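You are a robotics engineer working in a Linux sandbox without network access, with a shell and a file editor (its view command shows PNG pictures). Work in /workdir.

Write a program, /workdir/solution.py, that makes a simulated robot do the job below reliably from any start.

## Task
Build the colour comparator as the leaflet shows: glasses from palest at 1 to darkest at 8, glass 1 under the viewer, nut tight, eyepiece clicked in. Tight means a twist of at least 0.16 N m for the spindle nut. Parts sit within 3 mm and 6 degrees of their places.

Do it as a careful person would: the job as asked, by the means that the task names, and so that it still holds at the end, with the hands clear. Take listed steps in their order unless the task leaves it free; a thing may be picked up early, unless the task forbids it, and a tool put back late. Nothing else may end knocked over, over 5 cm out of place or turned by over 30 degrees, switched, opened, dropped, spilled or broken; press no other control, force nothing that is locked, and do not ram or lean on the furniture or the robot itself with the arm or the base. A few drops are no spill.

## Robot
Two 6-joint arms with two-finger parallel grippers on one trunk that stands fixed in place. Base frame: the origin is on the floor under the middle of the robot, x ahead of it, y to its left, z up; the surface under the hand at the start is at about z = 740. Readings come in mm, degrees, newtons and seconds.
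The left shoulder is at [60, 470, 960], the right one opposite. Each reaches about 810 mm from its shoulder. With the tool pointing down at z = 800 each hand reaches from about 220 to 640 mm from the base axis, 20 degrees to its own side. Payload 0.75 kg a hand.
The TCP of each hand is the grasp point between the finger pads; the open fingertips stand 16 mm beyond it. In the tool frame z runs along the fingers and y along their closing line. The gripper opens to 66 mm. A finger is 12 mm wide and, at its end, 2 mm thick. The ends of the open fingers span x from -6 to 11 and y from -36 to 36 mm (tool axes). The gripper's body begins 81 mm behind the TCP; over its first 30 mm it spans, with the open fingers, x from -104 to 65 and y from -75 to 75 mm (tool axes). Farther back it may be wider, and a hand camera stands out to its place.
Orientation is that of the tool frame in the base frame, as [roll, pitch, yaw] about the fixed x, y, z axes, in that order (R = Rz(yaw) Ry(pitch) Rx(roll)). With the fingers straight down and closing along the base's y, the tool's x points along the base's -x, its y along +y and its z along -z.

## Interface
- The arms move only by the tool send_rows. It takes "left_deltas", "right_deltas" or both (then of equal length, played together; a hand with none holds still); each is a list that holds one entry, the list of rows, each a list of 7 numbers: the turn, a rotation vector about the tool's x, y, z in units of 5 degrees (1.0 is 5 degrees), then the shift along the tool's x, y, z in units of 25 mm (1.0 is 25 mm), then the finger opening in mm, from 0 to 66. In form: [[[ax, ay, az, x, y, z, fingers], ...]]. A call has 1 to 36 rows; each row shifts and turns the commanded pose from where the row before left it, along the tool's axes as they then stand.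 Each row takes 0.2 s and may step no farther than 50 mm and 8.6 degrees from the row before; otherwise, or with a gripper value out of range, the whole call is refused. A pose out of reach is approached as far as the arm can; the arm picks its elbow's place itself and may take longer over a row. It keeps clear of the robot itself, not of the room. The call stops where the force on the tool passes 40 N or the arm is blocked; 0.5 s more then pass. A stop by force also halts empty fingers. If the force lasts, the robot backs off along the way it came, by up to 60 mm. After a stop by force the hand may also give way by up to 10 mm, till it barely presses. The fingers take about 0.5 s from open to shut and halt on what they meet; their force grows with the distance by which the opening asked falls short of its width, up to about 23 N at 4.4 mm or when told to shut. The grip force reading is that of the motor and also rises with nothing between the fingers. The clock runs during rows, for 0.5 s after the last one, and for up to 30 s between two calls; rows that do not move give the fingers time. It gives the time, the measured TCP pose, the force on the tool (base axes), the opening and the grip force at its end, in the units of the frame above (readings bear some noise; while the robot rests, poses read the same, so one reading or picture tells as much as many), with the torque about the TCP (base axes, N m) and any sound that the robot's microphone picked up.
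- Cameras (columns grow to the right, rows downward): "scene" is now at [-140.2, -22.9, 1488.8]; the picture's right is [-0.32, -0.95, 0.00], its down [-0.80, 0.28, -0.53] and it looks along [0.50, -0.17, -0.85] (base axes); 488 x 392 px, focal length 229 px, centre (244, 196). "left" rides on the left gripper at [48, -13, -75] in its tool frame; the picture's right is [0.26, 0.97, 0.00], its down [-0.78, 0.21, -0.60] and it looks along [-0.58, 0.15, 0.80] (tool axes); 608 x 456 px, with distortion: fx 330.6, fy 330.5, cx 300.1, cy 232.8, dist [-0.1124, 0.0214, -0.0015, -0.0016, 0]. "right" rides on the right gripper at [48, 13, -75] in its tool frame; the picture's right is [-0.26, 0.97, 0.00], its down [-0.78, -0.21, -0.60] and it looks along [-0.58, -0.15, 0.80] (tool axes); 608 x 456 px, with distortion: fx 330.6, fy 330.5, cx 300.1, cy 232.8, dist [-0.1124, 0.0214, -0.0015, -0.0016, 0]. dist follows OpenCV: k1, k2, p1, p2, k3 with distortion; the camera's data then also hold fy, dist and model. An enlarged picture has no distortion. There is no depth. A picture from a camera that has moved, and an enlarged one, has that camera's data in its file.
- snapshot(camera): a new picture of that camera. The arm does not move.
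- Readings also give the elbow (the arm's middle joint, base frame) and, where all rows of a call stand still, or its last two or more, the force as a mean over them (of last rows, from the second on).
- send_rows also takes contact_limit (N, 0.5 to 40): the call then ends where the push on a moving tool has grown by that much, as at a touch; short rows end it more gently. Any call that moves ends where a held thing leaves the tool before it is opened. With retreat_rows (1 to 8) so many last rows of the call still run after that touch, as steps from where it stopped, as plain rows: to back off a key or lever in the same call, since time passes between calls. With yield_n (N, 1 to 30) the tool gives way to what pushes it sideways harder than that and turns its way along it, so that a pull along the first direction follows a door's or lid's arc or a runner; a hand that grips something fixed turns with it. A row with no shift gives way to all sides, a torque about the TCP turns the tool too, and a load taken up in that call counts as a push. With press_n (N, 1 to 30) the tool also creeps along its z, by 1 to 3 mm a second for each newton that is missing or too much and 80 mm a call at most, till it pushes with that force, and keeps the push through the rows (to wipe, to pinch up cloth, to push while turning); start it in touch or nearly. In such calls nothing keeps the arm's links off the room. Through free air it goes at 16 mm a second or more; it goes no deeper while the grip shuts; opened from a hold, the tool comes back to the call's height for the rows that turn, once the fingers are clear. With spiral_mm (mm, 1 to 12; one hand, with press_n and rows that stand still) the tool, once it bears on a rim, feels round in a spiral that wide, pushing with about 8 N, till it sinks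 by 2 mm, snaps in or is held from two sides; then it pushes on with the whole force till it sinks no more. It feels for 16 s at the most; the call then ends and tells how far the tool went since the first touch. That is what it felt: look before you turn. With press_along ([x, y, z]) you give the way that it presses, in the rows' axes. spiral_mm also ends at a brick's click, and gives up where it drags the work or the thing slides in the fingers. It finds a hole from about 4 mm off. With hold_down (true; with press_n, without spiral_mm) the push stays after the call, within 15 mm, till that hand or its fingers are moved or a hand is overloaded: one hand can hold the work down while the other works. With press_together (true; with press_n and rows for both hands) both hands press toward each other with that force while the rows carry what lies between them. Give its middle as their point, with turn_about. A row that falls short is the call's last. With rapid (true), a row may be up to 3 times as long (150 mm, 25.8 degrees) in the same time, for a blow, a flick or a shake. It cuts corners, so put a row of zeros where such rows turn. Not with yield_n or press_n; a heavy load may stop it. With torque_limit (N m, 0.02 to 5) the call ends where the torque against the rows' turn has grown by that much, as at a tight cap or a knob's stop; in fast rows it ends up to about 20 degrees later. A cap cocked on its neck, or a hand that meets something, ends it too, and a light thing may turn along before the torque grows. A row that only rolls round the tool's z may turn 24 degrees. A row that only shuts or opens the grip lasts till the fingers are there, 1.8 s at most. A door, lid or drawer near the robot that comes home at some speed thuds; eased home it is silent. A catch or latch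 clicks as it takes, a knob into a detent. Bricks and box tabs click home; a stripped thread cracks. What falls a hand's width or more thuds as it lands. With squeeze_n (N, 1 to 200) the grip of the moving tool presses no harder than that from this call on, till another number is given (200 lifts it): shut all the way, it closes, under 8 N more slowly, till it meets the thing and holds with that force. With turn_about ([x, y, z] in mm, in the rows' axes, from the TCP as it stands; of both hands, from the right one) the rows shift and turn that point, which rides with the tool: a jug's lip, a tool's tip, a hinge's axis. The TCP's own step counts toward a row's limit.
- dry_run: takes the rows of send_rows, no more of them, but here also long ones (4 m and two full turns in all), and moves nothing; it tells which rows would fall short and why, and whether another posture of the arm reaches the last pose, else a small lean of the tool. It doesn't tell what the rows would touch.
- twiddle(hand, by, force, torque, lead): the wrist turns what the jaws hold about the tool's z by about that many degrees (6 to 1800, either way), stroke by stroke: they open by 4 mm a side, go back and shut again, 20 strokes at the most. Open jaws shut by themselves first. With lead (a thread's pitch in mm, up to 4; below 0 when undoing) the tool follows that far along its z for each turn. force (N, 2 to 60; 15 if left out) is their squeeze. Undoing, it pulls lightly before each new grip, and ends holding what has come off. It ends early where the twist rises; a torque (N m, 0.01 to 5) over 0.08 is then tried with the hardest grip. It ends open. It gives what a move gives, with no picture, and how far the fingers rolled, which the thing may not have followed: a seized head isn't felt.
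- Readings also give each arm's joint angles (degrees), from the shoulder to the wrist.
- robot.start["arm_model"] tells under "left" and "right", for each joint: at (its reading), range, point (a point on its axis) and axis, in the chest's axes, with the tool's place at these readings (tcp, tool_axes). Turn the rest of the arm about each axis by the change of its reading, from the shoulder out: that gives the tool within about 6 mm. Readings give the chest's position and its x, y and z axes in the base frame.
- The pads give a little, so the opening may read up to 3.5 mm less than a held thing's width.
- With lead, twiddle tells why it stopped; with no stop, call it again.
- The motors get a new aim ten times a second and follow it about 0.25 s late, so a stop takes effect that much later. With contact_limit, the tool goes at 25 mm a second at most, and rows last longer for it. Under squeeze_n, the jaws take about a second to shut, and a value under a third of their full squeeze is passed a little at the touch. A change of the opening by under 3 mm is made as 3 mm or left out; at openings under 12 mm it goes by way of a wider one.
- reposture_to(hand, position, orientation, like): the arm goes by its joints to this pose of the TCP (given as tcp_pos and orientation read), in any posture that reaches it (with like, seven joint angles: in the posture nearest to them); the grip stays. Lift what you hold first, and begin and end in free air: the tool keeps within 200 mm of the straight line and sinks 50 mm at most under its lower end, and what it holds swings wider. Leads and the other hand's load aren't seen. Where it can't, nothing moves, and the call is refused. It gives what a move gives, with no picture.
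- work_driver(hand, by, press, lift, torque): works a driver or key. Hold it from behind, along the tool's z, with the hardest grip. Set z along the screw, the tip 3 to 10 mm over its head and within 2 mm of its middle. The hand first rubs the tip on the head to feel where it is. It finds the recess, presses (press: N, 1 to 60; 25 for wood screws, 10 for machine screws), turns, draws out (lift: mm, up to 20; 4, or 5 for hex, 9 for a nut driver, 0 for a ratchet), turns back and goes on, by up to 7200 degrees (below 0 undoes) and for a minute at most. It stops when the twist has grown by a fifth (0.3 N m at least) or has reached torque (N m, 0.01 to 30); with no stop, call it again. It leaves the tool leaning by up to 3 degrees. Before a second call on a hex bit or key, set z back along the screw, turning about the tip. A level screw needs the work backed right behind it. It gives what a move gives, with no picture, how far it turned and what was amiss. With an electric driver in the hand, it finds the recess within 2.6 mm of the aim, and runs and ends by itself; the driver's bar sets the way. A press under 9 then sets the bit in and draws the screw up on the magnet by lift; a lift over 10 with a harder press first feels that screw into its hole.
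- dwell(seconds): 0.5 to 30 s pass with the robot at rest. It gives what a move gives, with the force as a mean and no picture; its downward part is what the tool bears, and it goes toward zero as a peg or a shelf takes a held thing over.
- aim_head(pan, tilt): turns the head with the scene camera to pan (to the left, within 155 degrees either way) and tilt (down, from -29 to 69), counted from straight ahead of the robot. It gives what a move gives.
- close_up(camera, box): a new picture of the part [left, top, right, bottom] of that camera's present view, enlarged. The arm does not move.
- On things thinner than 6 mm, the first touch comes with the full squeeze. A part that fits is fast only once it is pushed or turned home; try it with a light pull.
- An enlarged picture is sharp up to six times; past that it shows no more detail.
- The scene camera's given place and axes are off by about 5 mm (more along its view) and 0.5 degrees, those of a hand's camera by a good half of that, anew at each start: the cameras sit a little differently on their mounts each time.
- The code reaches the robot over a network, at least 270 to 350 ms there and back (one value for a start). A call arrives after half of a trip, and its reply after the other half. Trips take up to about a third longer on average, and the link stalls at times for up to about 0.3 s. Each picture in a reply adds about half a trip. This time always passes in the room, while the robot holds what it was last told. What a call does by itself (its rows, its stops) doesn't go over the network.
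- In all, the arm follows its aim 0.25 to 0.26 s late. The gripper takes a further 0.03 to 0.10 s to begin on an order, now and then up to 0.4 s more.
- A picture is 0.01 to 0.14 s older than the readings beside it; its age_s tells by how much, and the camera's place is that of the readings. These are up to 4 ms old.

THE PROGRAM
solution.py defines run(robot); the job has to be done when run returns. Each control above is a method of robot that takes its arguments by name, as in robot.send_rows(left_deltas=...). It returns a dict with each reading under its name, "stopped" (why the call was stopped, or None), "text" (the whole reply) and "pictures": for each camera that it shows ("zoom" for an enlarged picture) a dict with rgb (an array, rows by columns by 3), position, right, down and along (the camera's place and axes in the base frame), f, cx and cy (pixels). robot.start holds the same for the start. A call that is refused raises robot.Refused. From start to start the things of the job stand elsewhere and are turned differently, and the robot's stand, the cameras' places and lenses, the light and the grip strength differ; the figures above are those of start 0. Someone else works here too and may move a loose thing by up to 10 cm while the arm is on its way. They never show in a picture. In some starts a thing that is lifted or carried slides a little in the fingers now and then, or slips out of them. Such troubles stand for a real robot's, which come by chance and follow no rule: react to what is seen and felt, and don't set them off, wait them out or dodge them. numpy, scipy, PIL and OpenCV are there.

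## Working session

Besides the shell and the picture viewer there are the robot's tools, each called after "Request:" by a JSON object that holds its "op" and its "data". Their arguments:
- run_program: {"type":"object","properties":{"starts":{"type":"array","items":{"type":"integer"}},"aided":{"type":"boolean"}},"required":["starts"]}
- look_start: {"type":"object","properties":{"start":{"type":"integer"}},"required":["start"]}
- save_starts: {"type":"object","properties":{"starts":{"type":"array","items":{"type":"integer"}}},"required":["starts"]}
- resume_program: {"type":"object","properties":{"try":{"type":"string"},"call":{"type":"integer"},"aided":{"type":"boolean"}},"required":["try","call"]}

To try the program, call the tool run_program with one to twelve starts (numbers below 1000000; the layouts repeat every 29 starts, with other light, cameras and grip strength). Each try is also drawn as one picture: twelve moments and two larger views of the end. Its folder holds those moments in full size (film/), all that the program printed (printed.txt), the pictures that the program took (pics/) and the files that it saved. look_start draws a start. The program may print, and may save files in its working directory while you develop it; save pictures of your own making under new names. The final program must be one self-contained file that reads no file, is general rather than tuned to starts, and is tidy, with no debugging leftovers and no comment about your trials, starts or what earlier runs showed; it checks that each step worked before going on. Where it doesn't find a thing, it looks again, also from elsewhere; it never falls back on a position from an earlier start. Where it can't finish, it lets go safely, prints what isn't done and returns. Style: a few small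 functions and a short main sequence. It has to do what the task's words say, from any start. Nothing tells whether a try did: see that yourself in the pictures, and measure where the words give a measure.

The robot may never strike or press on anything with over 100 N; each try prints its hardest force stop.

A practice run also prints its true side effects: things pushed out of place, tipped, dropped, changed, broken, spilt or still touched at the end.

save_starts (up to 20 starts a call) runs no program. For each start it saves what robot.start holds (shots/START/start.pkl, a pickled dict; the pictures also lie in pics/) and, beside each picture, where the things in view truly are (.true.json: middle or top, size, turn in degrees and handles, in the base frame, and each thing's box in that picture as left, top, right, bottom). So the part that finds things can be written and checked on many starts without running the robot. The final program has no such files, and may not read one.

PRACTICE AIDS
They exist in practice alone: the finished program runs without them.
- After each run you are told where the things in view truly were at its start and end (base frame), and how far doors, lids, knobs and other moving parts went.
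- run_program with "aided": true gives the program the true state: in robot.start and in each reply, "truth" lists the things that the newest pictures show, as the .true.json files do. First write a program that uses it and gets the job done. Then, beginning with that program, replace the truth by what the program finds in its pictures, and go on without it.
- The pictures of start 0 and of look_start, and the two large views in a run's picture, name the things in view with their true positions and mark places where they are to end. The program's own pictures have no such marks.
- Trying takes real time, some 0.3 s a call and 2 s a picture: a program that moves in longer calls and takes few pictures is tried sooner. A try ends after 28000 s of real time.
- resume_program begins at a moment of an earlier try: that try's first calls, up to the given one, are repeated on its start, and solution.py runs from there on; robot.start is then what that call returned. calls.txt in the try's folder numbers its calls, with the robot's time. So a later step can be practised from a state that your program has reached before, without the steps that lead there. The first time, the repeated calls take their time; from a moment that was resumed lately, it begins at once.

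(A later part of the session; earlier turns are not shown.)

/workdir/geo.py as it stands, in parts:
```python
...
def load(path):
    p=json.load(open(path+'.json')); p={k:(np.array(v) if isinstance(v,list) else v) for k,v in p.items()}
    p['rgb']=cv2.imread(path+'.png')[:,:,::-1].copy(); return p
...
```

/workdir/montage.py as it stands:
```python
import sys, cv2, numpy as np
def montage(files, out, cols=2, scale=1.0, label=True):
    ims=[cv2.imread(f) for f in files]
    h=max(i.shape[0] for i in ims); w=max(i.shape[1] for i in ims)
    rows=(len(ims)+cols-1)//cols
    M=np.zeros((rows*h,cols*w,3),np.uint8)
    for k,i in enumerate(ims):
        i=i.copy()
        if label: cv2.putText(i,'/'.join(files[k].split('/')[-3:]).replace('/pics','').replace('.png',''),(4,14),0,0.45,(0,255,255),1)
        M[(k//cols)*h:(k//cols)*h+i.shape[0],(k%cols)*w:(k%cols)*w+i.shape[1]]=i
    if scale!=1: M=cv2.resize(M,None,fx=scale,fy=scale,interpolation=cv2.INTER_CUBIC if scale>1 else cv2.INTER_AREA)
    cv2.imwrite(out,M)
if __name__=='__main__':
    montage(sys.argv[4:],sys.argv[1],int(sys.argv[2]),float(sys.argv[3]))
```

View /workdir/tmp/m.png

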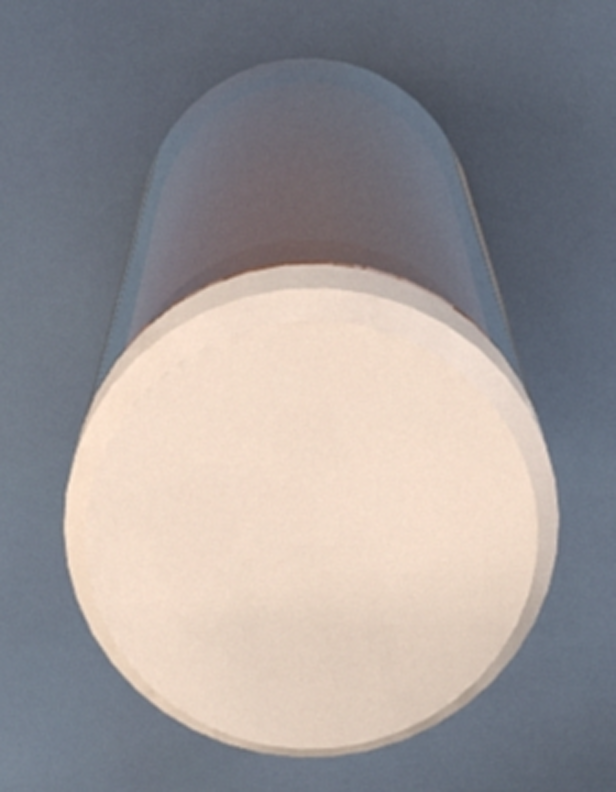

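```bash
cd /workdir && python - <<'EOF'
import json,glob
for f in glob.glob('shots/0/pics/*.true.json')[:1]+glob.glob('shots/3/pics/*scene*.true.json'):
    for t in json.load(open(f))['things']:
        if any(k in t['name'] for k in ('cell','eyep','shield')): print(t)
EOF
python montage.py tmp/m.png 5 0.5 runs/004_start0/pics/0{20,23,27,30,34,37,41,44,48,51}_zoom.png
```

```text
{'name': 'sample cell', 'centre': [319.0, -115.0, 777.0], 'size': [33.0, 33.0, 75.0], 'yaw': 134.0, 'tilt': 0, 'foot_top_z': [740.0, 815.0], 'box': [221, 178, 231, 196]}
{'name': 'light shield', 'centre': [533.0, -390.0, 775.0], 'size': [41.0, 41.0, 70.0], 'yaw': 163.0, 'tilt': 0, 'foot_top_z': [740.0, 810.0], 'box': [267, 123, 278, 141]}
{'name': 'sample cell', 'centre': [491.0, -211.0, 777.0], 'size': [33.0, 33.0, 75.0], 'yaw': -140.0, 'tilt': 0, 'foot_top_z': [740.0, 815.0], 'box': [271, 179, 280, 196]}
{'name': 'light shield', 'centre': [354.0, -205.0, 775.0], 'size': [41.0, 41.0, 70.0], 'yaw': -100.0, 'tilt': 0, 'foot_top_z': [740.0, 810.0], 'box': [274, 205, 287, 224]}
```

View /workdir/tmp/m.png

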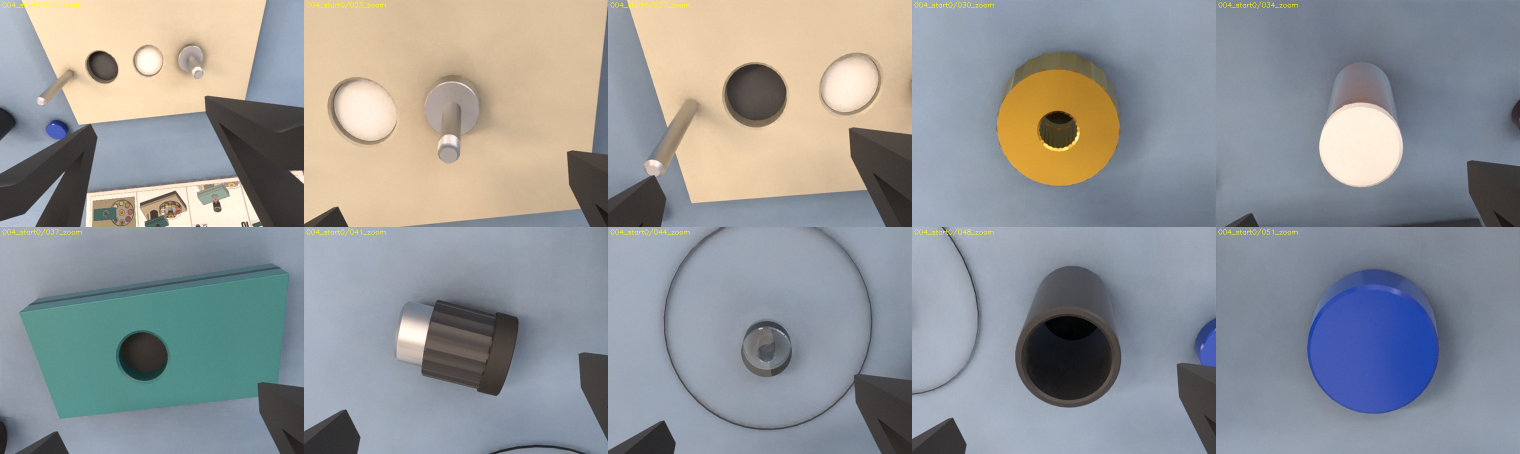

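```bash
cd /workdir && ls && wc -l src/*.py && cat src/00_head.py src/10_geometry.py src/15_parts.py
```

```text
__pycache__
an_c.py
an_j.py
an_j2.py
an_j3.py
an_k.py
an_l.py
an_s.py
calls.py
dev.py
dev2.py
devmount.py
dims.py
g_base.py
g_finger.py
g_parts.py
geo.py
montage.py
pics
runs
shots
simarm.py
solution.py
src
start0
tmp
vis.py
   11 src/00_head.py
  149 src/10_geometry.py
   67 src/15_parts.py
  151 src/20_arm.py
  141 src/30_view.py
   88 src/40_eye.py
   83 src/50_plan.py
  116 src/60_worker.py
   32 src/70_job.py
  838 total
"""Builds the colour comparator with two soft arms, guided by model fits in the cameras' pictures."""
import functools
import itertools

import cv2
import numpy as np
from numpy.linalg import norm
from scipy.optimize import linear_sum_assignment
from scipy.spatial import ConvexHull
from scipy.spatial.transform import Rotation


# ---------------------------------------------------------------- poses and shapes

def pose(turn=np.eye(3), shift=(0, 0, 0)):
    matrix = np.eye(4)
    matrix[:3, :3], matrix[:3, 3] = turn, shift
    return matrix


def at(x=0, y=0, z=0, yaw=0):
    return pose(turn_by([0, 0, yaw]), [x, y, z])


def inverse(T):
    return pose(T[:3, :3].T, -T[:3, :3].T @ T[:3, 3])


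def apply(T, points):
    return np.asarray(points, float) @ T[:3, :3].T + T[:3, 3]


def turn_by(degrees):
    return cv2.Rodrigues(np.radians(np.asarray(degrees, float)))[0]


def turn_of(R):
    return Rotation.from_matrix(R[:3, :3]).as_rotvec(degrees=True)


def nudged(T, step):
    """T shifted by step[:3] and turned about its own origin by step[3:], both in outer axes."""
    return pose(turn_by(step[3:]) @ T[:3, :3], T[:3, 3] + step[:3])


def gap(goal, T):
    """The step with which nudged() takes T to goal."""
    return np.r_[goal[:3, 3] - T[:3, 3], turn_of(goal[:3, :3] @ T[:3, :3].T)]


def slopes(function, x):
    """How the pose that a function gives changes with each of its arguments."""
    T = function(x)
    return np.array([gap(function(x + 0.01 * axis), T) for axis in np.eye(len(x))]).T * 100


def yaw_of(T):
    return np.degrees(np.arctan2(T[1, 0], T[0, 0]))


def tilt_of(T):
    return np.degrees(np.arccos(np.clip(T[2, 2], -1, 1)))


def wrap(degrees):
    return (degrees + 180) % 360 - 180


def unit(vectors):
    return vectors / (norm(vectors, axis=-1, keepdims=True) + 1e-12)


class Solid:
    """A convex body, given by its corners."""

    def __init__(self, corners):
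        self.corners = np.array(corners, float)
        self.faces = np.unique(ConvexHull(self.corners).equations.round(4), axis=0)
        self.middle = self.corners.mean(0)
        self.radius = norm(self.corners - self.middle, axis=1).max()

    def clearance(self, points):
        return (points @ self.faces[:, :3].T + self.faces[:, 3]).max(1)

    def hides(self, points, eye, margin):
        """Which of the points the body, grown by the margin, hides from the eye."""
        start = points @ self.faces[:, :3].T + self.faces[:, 3] - margin
        slope = (eye - points) @ self.faces[:, :3].T
        cut = -start / np.where(np.abs(slope) < 1e-9, 1e-9, slope)
        enter = np.where(slope < 0, cut, 0).max(1)
        leave = np.where(slope < 0, 1, cut).min(1)
        return np.maximum(enter, 0) < np.minimum(leave, 1)


class Shape:
    """The edges by which a part is seen and the solids which it fills; z is its axis."""

    def __init__(self):
        self.points, self.ways, self.inward = np.zeros((3, 0, 3))
        self.rounds, self.solids = [], []

    def add(self, points, ways, inward=None):
        self.points = np.vstack([self.points, points])
        self.ways = np.vstack([self.ways, ways])
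        self.inward = np.vstack([self.inward, 0 * points if inward is None else inward])
        return self

    def ring(self, r, z, x=0, y=0, sunk=False):
        """A circular edge; of one sunk in a hole only the half far from the eye is used."""
        a = np.linspace(0, 2 * np.pi, int(16 + 1.6 * r), endpoint=False)
        out = np.c_[np.cos(a), np.sin(a), 0 * a]
        return self.add(out * r + [x, y, z], np.cross([0, 0, 1], out), -out if sunk else None)

    def line(self, a, b):
        return self.add(*line_samples(np.array(a, float), np.array(b, float)))

    def drum(self, r, z0, z1, x=0, y=0, rims=(0, 1), sides=True, bevel=0.0):
        """An upright cylinder."""
        a = np.linspace(0, 2 * np.pi, 24, endpoint=False)
        self.solids.append(Solid([[x + r * np.cos(t), y + r * np.sin(t), z] for t in a for z in (z0 + bevel, z1 - bevel)]))
        for rim in rims:
            self.ring(r, (z0 + bevel, z1 - bevel)[rim], x, y)
            if bevel:
                self.ring(r - bevel, (z0, z1)[rim], x, y)
        if sides:
            self.rounds.append((r, z0 + bevel, z1 - bevel, x, y))
        return self

    def block(self, x, y, z, edges=True):
        corners = np.array(list(itertools.product(x, y, z)), float)
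        self.solids.append(Solid(corners))
        for a, b in itertools.combinations(corners, 2):
            if edges and np.count_nonzero(a - b) == 1:
                self.line(a, b)
        return self

    def outline(self, eye):
        """Points and directions of the edges that show to an eye, all in the part's frame."""
        points, ways = [self.points], [self.ways]
        for r, z0, z1, x, y in self.rounds:
            bearing = np.arctan2(eye[1] - y, eye[0] - x)
            spread = np.arccos(min(1, r / np.hypot(eye[0] - x, eye[1] - y)))
            for a in (bearing - spread, bearing + spread) if spread > 0.3 else ():
                foot = np.array([x + r * np.cos(a), y + r * np.sin(a), z0])
                more = line_samples(foot, foot + [0, 0, z1 - z0])
                points.append(more[0]), ways.append(more[1])
        points, ways = np.vstack(points), np.vstack(ways)
        hidden = np.zeros(len(points), bool)
        for solid in self.solids:
            hidden |= solid.hides(points, eye, -0.3)
        sunk = np.flatnonzero(self.inward.any(1))
        hidden[sunk] = np.sum(self.inward[sunk] * (eye - points[sunk]), axis=1) < 0
        return points[~hidden], ways[~hidden]


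def line_samples(a, b):
    count = int(5 + norm(b - a) / 4)
    share = (np.arange(count)[:, None] + 0.5) / count
    return a + share * (b - a), np.tile(unit(b - a), (count, 1))



# ---------------------------------------------------------------- the parts, in millimetres from the middle of their foot

TABLE = 740
GLASSES = ["white", "cream", "yellow", "gold", "orange", "red", "brown", "black"]
CUPS = [at(yaw=-45 * k) @ at(42, 0, 4.85) for k in range(8)]


def base_shape():
    shape = Shape().block((-105, 105), (-66, 66), (0, 34))
    shape.drum(12, 34, 44, -40, rims=[1]).drum(4, 44, 87, -40, rims=[]).ring(2.8, 88, -40)
    shape.drum(4, 34, 102.5, 88, rims=[]).ring(2.5, 104, 88)
    return shape.ring(16.2, 34, 2).ring(17.2, 34, 52)


def wheel_shape():
    shape = Shape().drum(58, 0, 4, rims=[1], sides=False).drum(12, 4, 19, rims=[1]).ring(4.4, 19)
    for cup in CUPS:
        shape.drum(13.55, 4, 10.6, *cup[:2, 3], rims=[1], sides=False).ring(7.5, 4.85, *cup[:2, 3], sunk=True)
    return shape


def cover_shape():
    shape = Shape().drum(56, 1.1, 3.1, rims=[1], sides=False).drum(13.1, 5.8, 15.4)
    return shape.ring(56, 1.2)


class Part:
    """A part and its pose. It is gripped with the fingertips at the height grip, where it is 2 * radius wide."""

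    def __init__(self, name, shape, radius, grip, turns=24, aside=2.8):
        self.name, self.shape, self.radius, self.grip, self.aside = name, shape, radius, grip, aside
        self.corners = np.vstack([solid.corners for solid in shape.solids])
        self.height, self.span = self.corners[:, 2].max(), norm(self.corners[:, :2], axis=1).max()
        self.spins = np.array([at(yaw=360 * k / turns) for k in range(turns)])
        self.pose = None


def make_parts():
    parts = [Part("base", base_shape(), 12, 35.5),
             Part("filter", Shape().drum(15, 0, 13, bevel=0.8), 15, 5.5),
             Part("wheel", wheel_shape(), 12, 8, aside=0),
             Part("cover", cover_shape(), 13, 6),
             Part("nut", Shape().drum(13.8, 3.7, 15).drum(8.6, 0, 3.7, sides=False, rims=[0]).ring(4.85, 15), 14, 5.5, aside=0),
             Part("cell", Shape().drum(16.5, 0, 75, bevel=0.8).ring(16.5, 72), 16.5, 58),
             Part("shield", Shape().drum(20.5, 0, 70, bevel=0.6).ring(17.1, 70), 20.5, 52),
             Part("viewer", Shape().block((-55.5, 55.5), (-25.8, 25.8), (0, 26)).ring(12.3, 26, -6.5), 26, 11, turns=2),
             Part("eyepiece", Shape().drum(10.9, 0.6, 10.6, rims=[0]).drum(13.8, 10.6, 32.8, rims=[0]).drum(15, 32.8, 41), 14, 19)]
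    parts += [Part(name, Shape().drum(10, 0, 14, bevel=0.8), 10, 6.5) for name in GLASSES]
    return {part.name: part for part in parts}


def finger_solids(opening):
    """The two fingers in the tool frame."""
    sections = [(16, -2.2, 7.8, 0, 1.5), (-25, -15.1, 16.7, 3.2, 18.5), (-43, -21, 30, 4.5, 22), (-60, -25, 30, 5, 23)]
    return [Solid([(x, side * (opening / 2 + y), z) for z, *edges in pair for x in edges[:2] for y in edges[2:]])
            for side in (1, -1) for pair in itertools.pairwise(sections)]


def fingertip_shape(opening):
    shape = Shape()
    for side in (1, -1):
        corners = np.array([(-12, 2.4, -15), (-2.2, 0, 16), (7.8, 0, 16), (7.8, 1.45, 16), (14.5, 14.4, -15)])
        corners = (corners + [0, opening / 2, 0]) * [1, side, 1]
        shape.line(*corners[:2]).line(*corners[1:3]).line(*corners[3:])
    return shape
```

```bash
cd /workdir && cat src/20_arm.py src/30_view.py
```

```text
# ---------------------------------------------------------------- the arms

DOWN = np.diag([-1.0, 1, -1])
AXES = np.eye(3)[[2, 1, 1, 2, 1, 2]]
LINKS = np.array([[0, 0, 0], [59.55, 0, 300], [0, 0, 0], [0, 0, 300], [0, 0, 0], [0, 0, 199.75]])
JOINT_RANGE = np.array([[-150, -60, 30, -110, 15, -165], [150, 66, 165, 110, 120, 165]])
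SAG = np.array([0, -0.29, -0.06, 0, 0, 0])
FRICTION = np.array([0.09, 0.95, 0.3, 0.12, 0.12, 0.12])
STIFFNESS = np.array([np.inf, 2.3, 3.3, np.inf, np.inf, np.inf])


def forward(shoulder, joints):
    R, place = np.eye(3), np.array(shoulder, float)
    for axis, angle, link in zip(AXES, joints, LINKS):
        R = R @ turn_by(axis * angle)
        place = place + R @ link
    return pose(R, place)


def backward(shoulder, T):
    """The joint angles for one hand pose or for many; out of reach, the arm comes out all but stretched."""
    x, y, z = np.moveaxis(T[..., :3, 3] - LINKS[5, 2] * T[..., :3, 2] - shoulder, -1, 0)
    upper, fore, crank = norm(LINKS[1]), LINKS[3, 2], np.arctan2(LINKS[1, 0], LINKS[1, 2])
    bend = np.arccos(np.clip((x * x + y * y + z * z - upper ** 2 - fore ** 2) / (2 * upper * fore), -1, 0.98))
    lift = np.arctan2(np.hypot(x, y), z) - np.arctan2(fore * np.sin(bend), upper + fore * np.cos(bend))
    R = Rotation.from_euler("ZY", np.stack([np.arctan2(y, x), lift + bend], -1)).inv().as_matrix() @ T[..., :3, :3]
    wrist = np.arctan2(R[..., 1, 2], R[..., 0, 2]), np.arccos(R[..., 2, 2].clip(-1, 1)), np.arctan2(R[..., 2, 1], -R[..., 2, 0])
    return np.degrees(np.stack([np.arctan2(y, x), lift - crank, bend + crank, *wrist], -1))


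def lead(joints, way):
    """How far the command has to be ahead of the joints for them to slide that way, or to rest where way is 0."""
    upper, fore = np.radians([joints[1], joints[1] + joints[2]])
    reach = LINKS[1, 0] * np.cos(upper) + LINKS[1, 2] * np.sin(upper) + LINKS[3, 2] * np.sin(fore)
    return (SAG + way * FRICTION) * [1, reach / 450, 1, 1, 1, 1]


class Arm:
    """One arm, moved by its true pose: it allows for the joints' friction and for their errors of reading."""

    def __init__(self, robot, side):
        self.robot, self.side = robot, side
        model = robot.start["arm_model"][side]
        self.shoulder = np.array(model["point"][1]) + robot.start["chest position"]
        self.opening, self.offsets = 66, np.zeros(6)
        self.resync(robot.start)

    def read(self, reply):
        turn = Rotation.from_euler("xyz", reply[self.side + "_orientation"], degrees=True).as_matrix()
        self.joints = backward(self.shoulder, pose(turn, reply[self.side + "_tcp_pos"]))
        self.width, self.force = reply[self.side + "_width"], np.array(reply[self.side + "_contact_force"])
        return reply

    def resync(self, reply):
        """Tells from the force where the command stands, after the robot has changed it by itself."""
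        self.read(reply)
        J = slopes(lambda q: forward(self.shoulder, q) @ at(*-LINKS[5]), self.joints)[:3]
        self.aim, self.way = self.joints - np.degrees(self.force @ J) / 1000 / STIFFNESS, np.zeros(6)
        return reply

    @property
    def hand(self):
        return forward(self.shoulder, self.joints + self.offsets)

    def strain(self, T):
        """How awkward hand poses are for the arm; infinite where they are out of its reach."""
        joints = backward(self.shoulder, T)
        room = np.minimum(joints - JOINT_RANGE[0], JOINT_RANGE[1] - joints)
        cost = np.maximum(0, 1 - room / [10, 10, 25, 30, 20, 90]) ** 2 @ [1, 1, 2.5, 1, 1.5, 1]
        return np.where(room.min(-1) > 0, cost, np.inf)

    def send(self, aims, **options):
        """Plays joint aims as rows; gives the last reply."""
        for first in range(0, len(aims), 36):
            poses = [forward(self.shoulder, aim) for aim in [self.aim, *aims[first:first + 36]]]
            steps = [inverse(a) @ b for a, b in zip(poses, poses[1:])]
            rows = [[*(turn_of(step) / 5).tolist(), *(step[:3, 3] / 25).tolist(), self.opening] for step in steps]
            reply = self.read(self.robot.send_rows(**{self.side + "_deltas": [rows]}, **options))
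            self.aim = aims[first:first + 36][-1]
            if reply["stopped"]:
                return self.resync(reply)
        return reply

    def follow(self, path, rest=0, gain=1.0):
        """Goes through true joint angles, each joint aimed ahead by its friction, and then rests for some rows.

        Of what the joints miss at the end, the share gain is made up for in later moves."""
        path, aims = np.array([self.joints, *(np.array(path) - self.offsets)]), []
        idle = np.ptp(path, axis=0) < [1e-6, 1e-6, 1e-6, -1, -1, -1]
        for here, there in zip(path, path[1:]):
            way = np.where(np.abs(there - here) > 0.02, np.sign(there - here), self.way) * ~idle
            if way[1] != self.way[1]:
                aims.append(here + lead(here, way))
            aims.append(there + lead(there, way))
            self.way = way
        stopped = self.send(self.spaced(aims) + aims[-1:] * rest)["stopped"]
        if not stopped:
            self.aim = self.aim + gain * (self.joints + lead(self.joints, self.way) - self.aim)
        return not stopped

    def spaced(self, aims):
        """The same aims, with more between those that are too far apart for a row."""
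        rows = []
        for a, b in zip([self.aim, *aims], aims):
            step = gap(forward(self.shoulder, b), forward(self.shoulder, a))
            rows += list(np.linspace(a, b, 2 + int(max(norm(step[:3]) / 45, norm(step[3:]) / 8)))[1:])
        return rows

    def line(self, start, goal, stride):
        """Joint angles along a straight line; the hand turns as the joints would take it."""
        a, b = backward(self.shoulder, start), backward(self.shoulder, goal)
        count = 1 + int(max(norm(goal[:3, 3] - start[:3, 3]) / stride, np.abs(b - a).max() / 7.5))
        return [backward(self.shoulder, pose(forward(self.shoulder, a + share * (b - a))[:3, :3],
                                             start[:3, 3] + share * (goal - start)[:3, 3]))
                for share in np.arange(1, count + 1) / count]

    def move(self, *goals, stride=36, rest=1, gain=1.0):
        legs = zip([self.hand, *goals], goals)
        return self.follow([joints for a, b in legs for joints in self.line(a, b, stride)], rest, gain)

    def lower(self, goal, heights):
        """Comes down on the goal by these heights. The shoulder never turns back, and the wrist does the fine aiming."""
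        final, weights = backward(self.shoulder, goal), np.array([10, 10, 10, 1, 1, 1])
        for height in heights:
            joints, drop = self.joints + self.offsets, self.hand[2, 3] - goal[2, 3] - height
            if drop < 0.7:
                continue
            joints = np.where((np.abs(final - joints) > [0.25, 999, 0.35, 999, 999, 999]) & (height > 4), final, joints)
            J = weights[:, None] * slopes(lambda q: forward(self.shoulder, q), joints) * [0, 1, 0, 1, 1, 1]
            step = np.linalg.lstsq(J, weights * gap(at(z=height) @ goal, forward(self.shoulder, joints)), rcond=None)[0]
            self.follow([joints + step], gain=0.5)
            log("     lower", height, gap(self.hand, at(z=height) @ goal), self.force)

    def roll(self, degrees):
        self.follow([self.joints + self.offsets + [0, 0, 0, 0, 0, degrees]], rest=1)

    def press(self, newtons):
        """Bears straight down with about that force, and lets up again; gives what was heard meanwhile."""
        J = slopes(lambda q: forward(self.shoulder, q), self.joints + self.offsets)
        load = lead(self.joints, np.array([0, 1, 1, 0, 0, 0])) - np.degrees(newtons * J[2]) / 1000 / STIFFNESS
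        reply = self.send(list(np.linspace(self.aim, self.joints + load, 6)[1:]))
        log("     pressed", newtons, self.hand[:3, 3], self.force, reply.get("sound"))
        self.way = np.zeros(6)
        self.send(list(np.linspace(self.aim, self.joints + lead(self.joints, self.way), 4)[1:]))
        return reply

    def grip(self, opening, **options):
        self.opening = float(np.clip(opening, 0, 66))
        self.send([self.aim], **options)

# ---------------------------------------------------------------- fitting shapes to pictures

def camera_pose(picture):
    axes = np.array([picture["right"], picture["down"], picture["along"]]).T
    return pose(Rotation.from_matrix(axes).as_matrix(), picture["position"])


class View:
    """An undistorted picture, the pose of its camera and the bodies that may hide things in it."""

    def __init__(self, picture, camera, screens=()):
        self.rgb, self.f = picture["rgb"], picture["f"]
        self.centre = np.array([picture["cx"], picture["cy"]]) - 0.5
        self.size = np.array(self.rgb.shape[1::-1])
        self.camera, self.screens = camera, list(screens)
        self.tone = cv2.GaussianBlur(np.sqrt(self.rgb.astype(np.float32) + 4), (0, 0), 0.8)
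        self.fields = {}

    def pixels(self, points):
        local = apply(inverse(self.camera), points)
        return self.f * local[..., :2] / np.maximum(local[..., 2:], 1) + self.centre

    def on_plane(self, pixels, z):
        rays = np.c_[(np.atleast_2d(pixels) - self.centre) / self.f, np.ones(len(np.atleast_2d(pixels)))]
        rays, eye = rays @ self.camera[:3, :3].T, self.camera[:3, 3]
        return eye + rays * (z - eye[2]) / rays[:, 2:]

    def scale(self, T):
        """Pixels to the millimetre at that place."""
        return self.f / max(20, apply(inverse(self.camera), T[:3, 3])[2])

    def shows(self, points):
        pixels = self.pixels(points)
        seen = np.all((pixels > 3) & (pixels < self.size - 4), axis=1)
        for solid, T in self.screens:
            back = inverse(T)
            if seen.any():
                seen[seen] = ~solid.hides(apply(back, points[seen]), apply(back, self.camera[:3, 3]), 0.7)
        return seen

    def outline(self, shape, T):
        """The part's edge points that should show: their places, pixels and normals in the picture."""
        points, ways = shape.outline(apply(inverse(T), self.camera[:3, 3]))
        points, ways = apply(T, points), ways @ T[:3, :3].T
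        seen = self.shows(points)
        points, ways = points[seen], ways[seen]
        pixels = self.pixels(points)
        along = unit(self.pixels(points + 0.01 * ways) - pixels)
        return points, pixels, along[:, ::-1] * [1, -1]

    def field(self, shrink):
        """Each pixel's edge direction as a doubled angle, of length 1 at any clear edge."""
        if shrink not in self.fields:
            small = cv2.resize(self.tone, None, fx=1 / shrink, fy=1 / shrink, interpolation=cv2.INTER_AREA)
            dx, dy = (cv2.Sobel(small, -1, i, 1 - i) / 8 for i in (1, 0))
            xx, yy, xy = (cv2.GaussianBlur((a * b).sum(2), (0, 0), 0.8) for a, b in ((dx, dx), (dy, dy), (dx, dy)))
            self.fields[shrink] = np.dstack([xx - yy, 2 * xy]) / (xx + yy + 0.06)[..., None]
        return self.fields[shrink]

    def search(self, shape, starts, reach, step, keep=3):
        """The poses, shifted level by up to reach from one of the starts, whose outlines match best."""
        line = np.arange(-(reach // step), reach // step + 1) * step
        shifts = np.array([(x, y, 0) for x in line for y in line if np.hypot(x, y) <= reach + 1e-6])
        shrink = max(1, round(step * self.scale(starts[0]) / 1.5))
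        field, found = self.field(shrink), []
        for T in starts:
            points, _, normals = self.outline(shape, T)
            if len(points) < 12:
                continue
            some = np.linspace(0, len(points) - 1, min(len(points), 130)).astype(int)
            doubled = np.c_[normals[some, 0] ** 2 - normals[some, 1] ** 2, 2 * normals[some].prod(1)]
            spots = ((self.pixels(points[some] + shifts[:, None]) + 0.5) / shrink - 0.5).astype(np.float32)
            scores = np.einsum("knc,nc->k", cv2.remap(field, spots, None, cv2.INTER_LINEAR), doubled) / len(some)
            for _ in range(keep):
                best = scores.argmax()
                found.append((scores[best], at(*shifts[best]) @ T))
                scores[norm(shifts - shifts[best], axis=1) < 2.1 * step] = -1
        return [T for _, T in sorted(found, key=lambda item: -item[0])[:keep]]

    def edges(self, pixels, normals, reach):
        """How far along each normal the likeliest edge lies, and whether there is one."""
        steps = np.arange(-reach - 2, reach + 2.01, 0.5)
        spots = pixels[:, None] + steps[:, None] * normals[:, None]
        aside = normals[:, None, ::-1] * [1, -1]
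        profile = sum(cv2.remap(self.tone, (spots + k * aside).astype(np.float32), None, cv2.INTER_CUBIC,
                                borderMode=cv2.BORDER_REPLICATE) for k in (-1.5, 0, 1.5)) / 3
        slope = norm(profile[:, 2:] - profile[:, :-2], axis=2)
        before, here, after = slope[:, :-2], slope[:, 1:-1], slope[:, 2:]
        steps = steps[2:-2]
        peaks = (here >= before) & (here > after) & (here > 0.09) & (here > 0.12 * here.max(1, keepdims=True))
        worth = peaks * np.sqrt(here) * np.exp(-0.5 * (steps / (0.6 * reach)) ** 2)
        best = np.arange(len(pixels)), worth.argmax(1)
        bend = np.minimum(before[best] - 2 * here[best] + after[best], -1e-6)
        return steps[best[1]] + 0.25 * (before[best] - after[best]) / bend, worth.max(1) > 0

    def refine(self, shape, T, expected, spread, reach):
        """Pulls the outline onto the picture's edges; spread is the covariance about the expected pose.

        Gives the pose, the share of the outline that lies on edges, and the picture's information matrix."""
        stiffness, scale = np.linalg.inv(spread), self.scale(T)
        finest = max(1.5, 0.3 * scale)
        share, information = 0, np.zeros((6, 6))
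        for span in np.geomspace(max(reach * scale, finest), finest, 5).tolist() + [finest]:
            points, pixels, normals = self.outline(shape, T)
            if len(points) < 12:
                return T, 0, np.zeros((6, 6))
            offsets, found = self.edges(pixels, normals, span)
            pull = np.stack([np.sum((self.pixels(points + 0.01 * axis) - pixels) * normals, 1) * 100
                             for axis in np.eye(3)], 1)
            J = np.c_[pull, np.radians(np.cross(points - T[:3, 3], pull))]
            step, drift = np.zeros(6), gap(expected, T)
            for _ in range(5):
                weights = found / (1 + ((offsets - J @ step) / (0.3 * span)) ** 2) / (0.5 * span + 0.5) ** 2
                information = (J.T * weights) @ J
                step = np.linalg.solve(information + stiffness, (J.T * weights) @ offsets + stiffness @ drift)
            T, share = nudged(T, step), np.mean(found & (np.abs(offsets - J @ step) < 0.55 * finest))
        return T, share, information

    def fit(self, shape, expected, spread):
        """Searches round the expected pose, as far as the spread allows; gives what refine() gives for the best match."""
        deviation = np.sqrt(np.diag(spread))
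        reach = 1.5 + 3 * deviation[:2].max()
        step = np.clip(reach / 7, 0.8, 3)
        blur = deviation[2:] * np.r_[0.5, np.radians(norm(shape.points, axis=1).mean()) * np.array([0.7, 0.7, 1.5])]
        draws = np.random.default_rng(0).multivariate_normal(np.zeros(6), spread, min(80, int(np.prod(1 + 2 * blur / step))))
        starts = [expected] + [nudged(expected, draw * [0, 0, 1, 1, 1, 1]) for draw in draws[1:]]
        tries = [self.refine(shape, T, expected, spread, 1.5 * step)
                 for T in self.search(shape, starts, reach, step, 3 + len(starts) // 12)]

        def merit(found):
            change = gap(found[0], expected)
            return found[1] - 0.01 * change @ np.linalg.solve(spread, change)

        return max(tries, key=merit, default=(expected, 0, np.zeros((6, 6))))

    def colour(self, points):
        """The median colour at those of the points that show, or None."""
        pixels = self.pixels(points[self.shows(points)]).round().astype(int)
        return np.median(self.rgb[pixels[:, 1], pixels[:, 0]], axis=0) if len(pixels) > 3 else None
```

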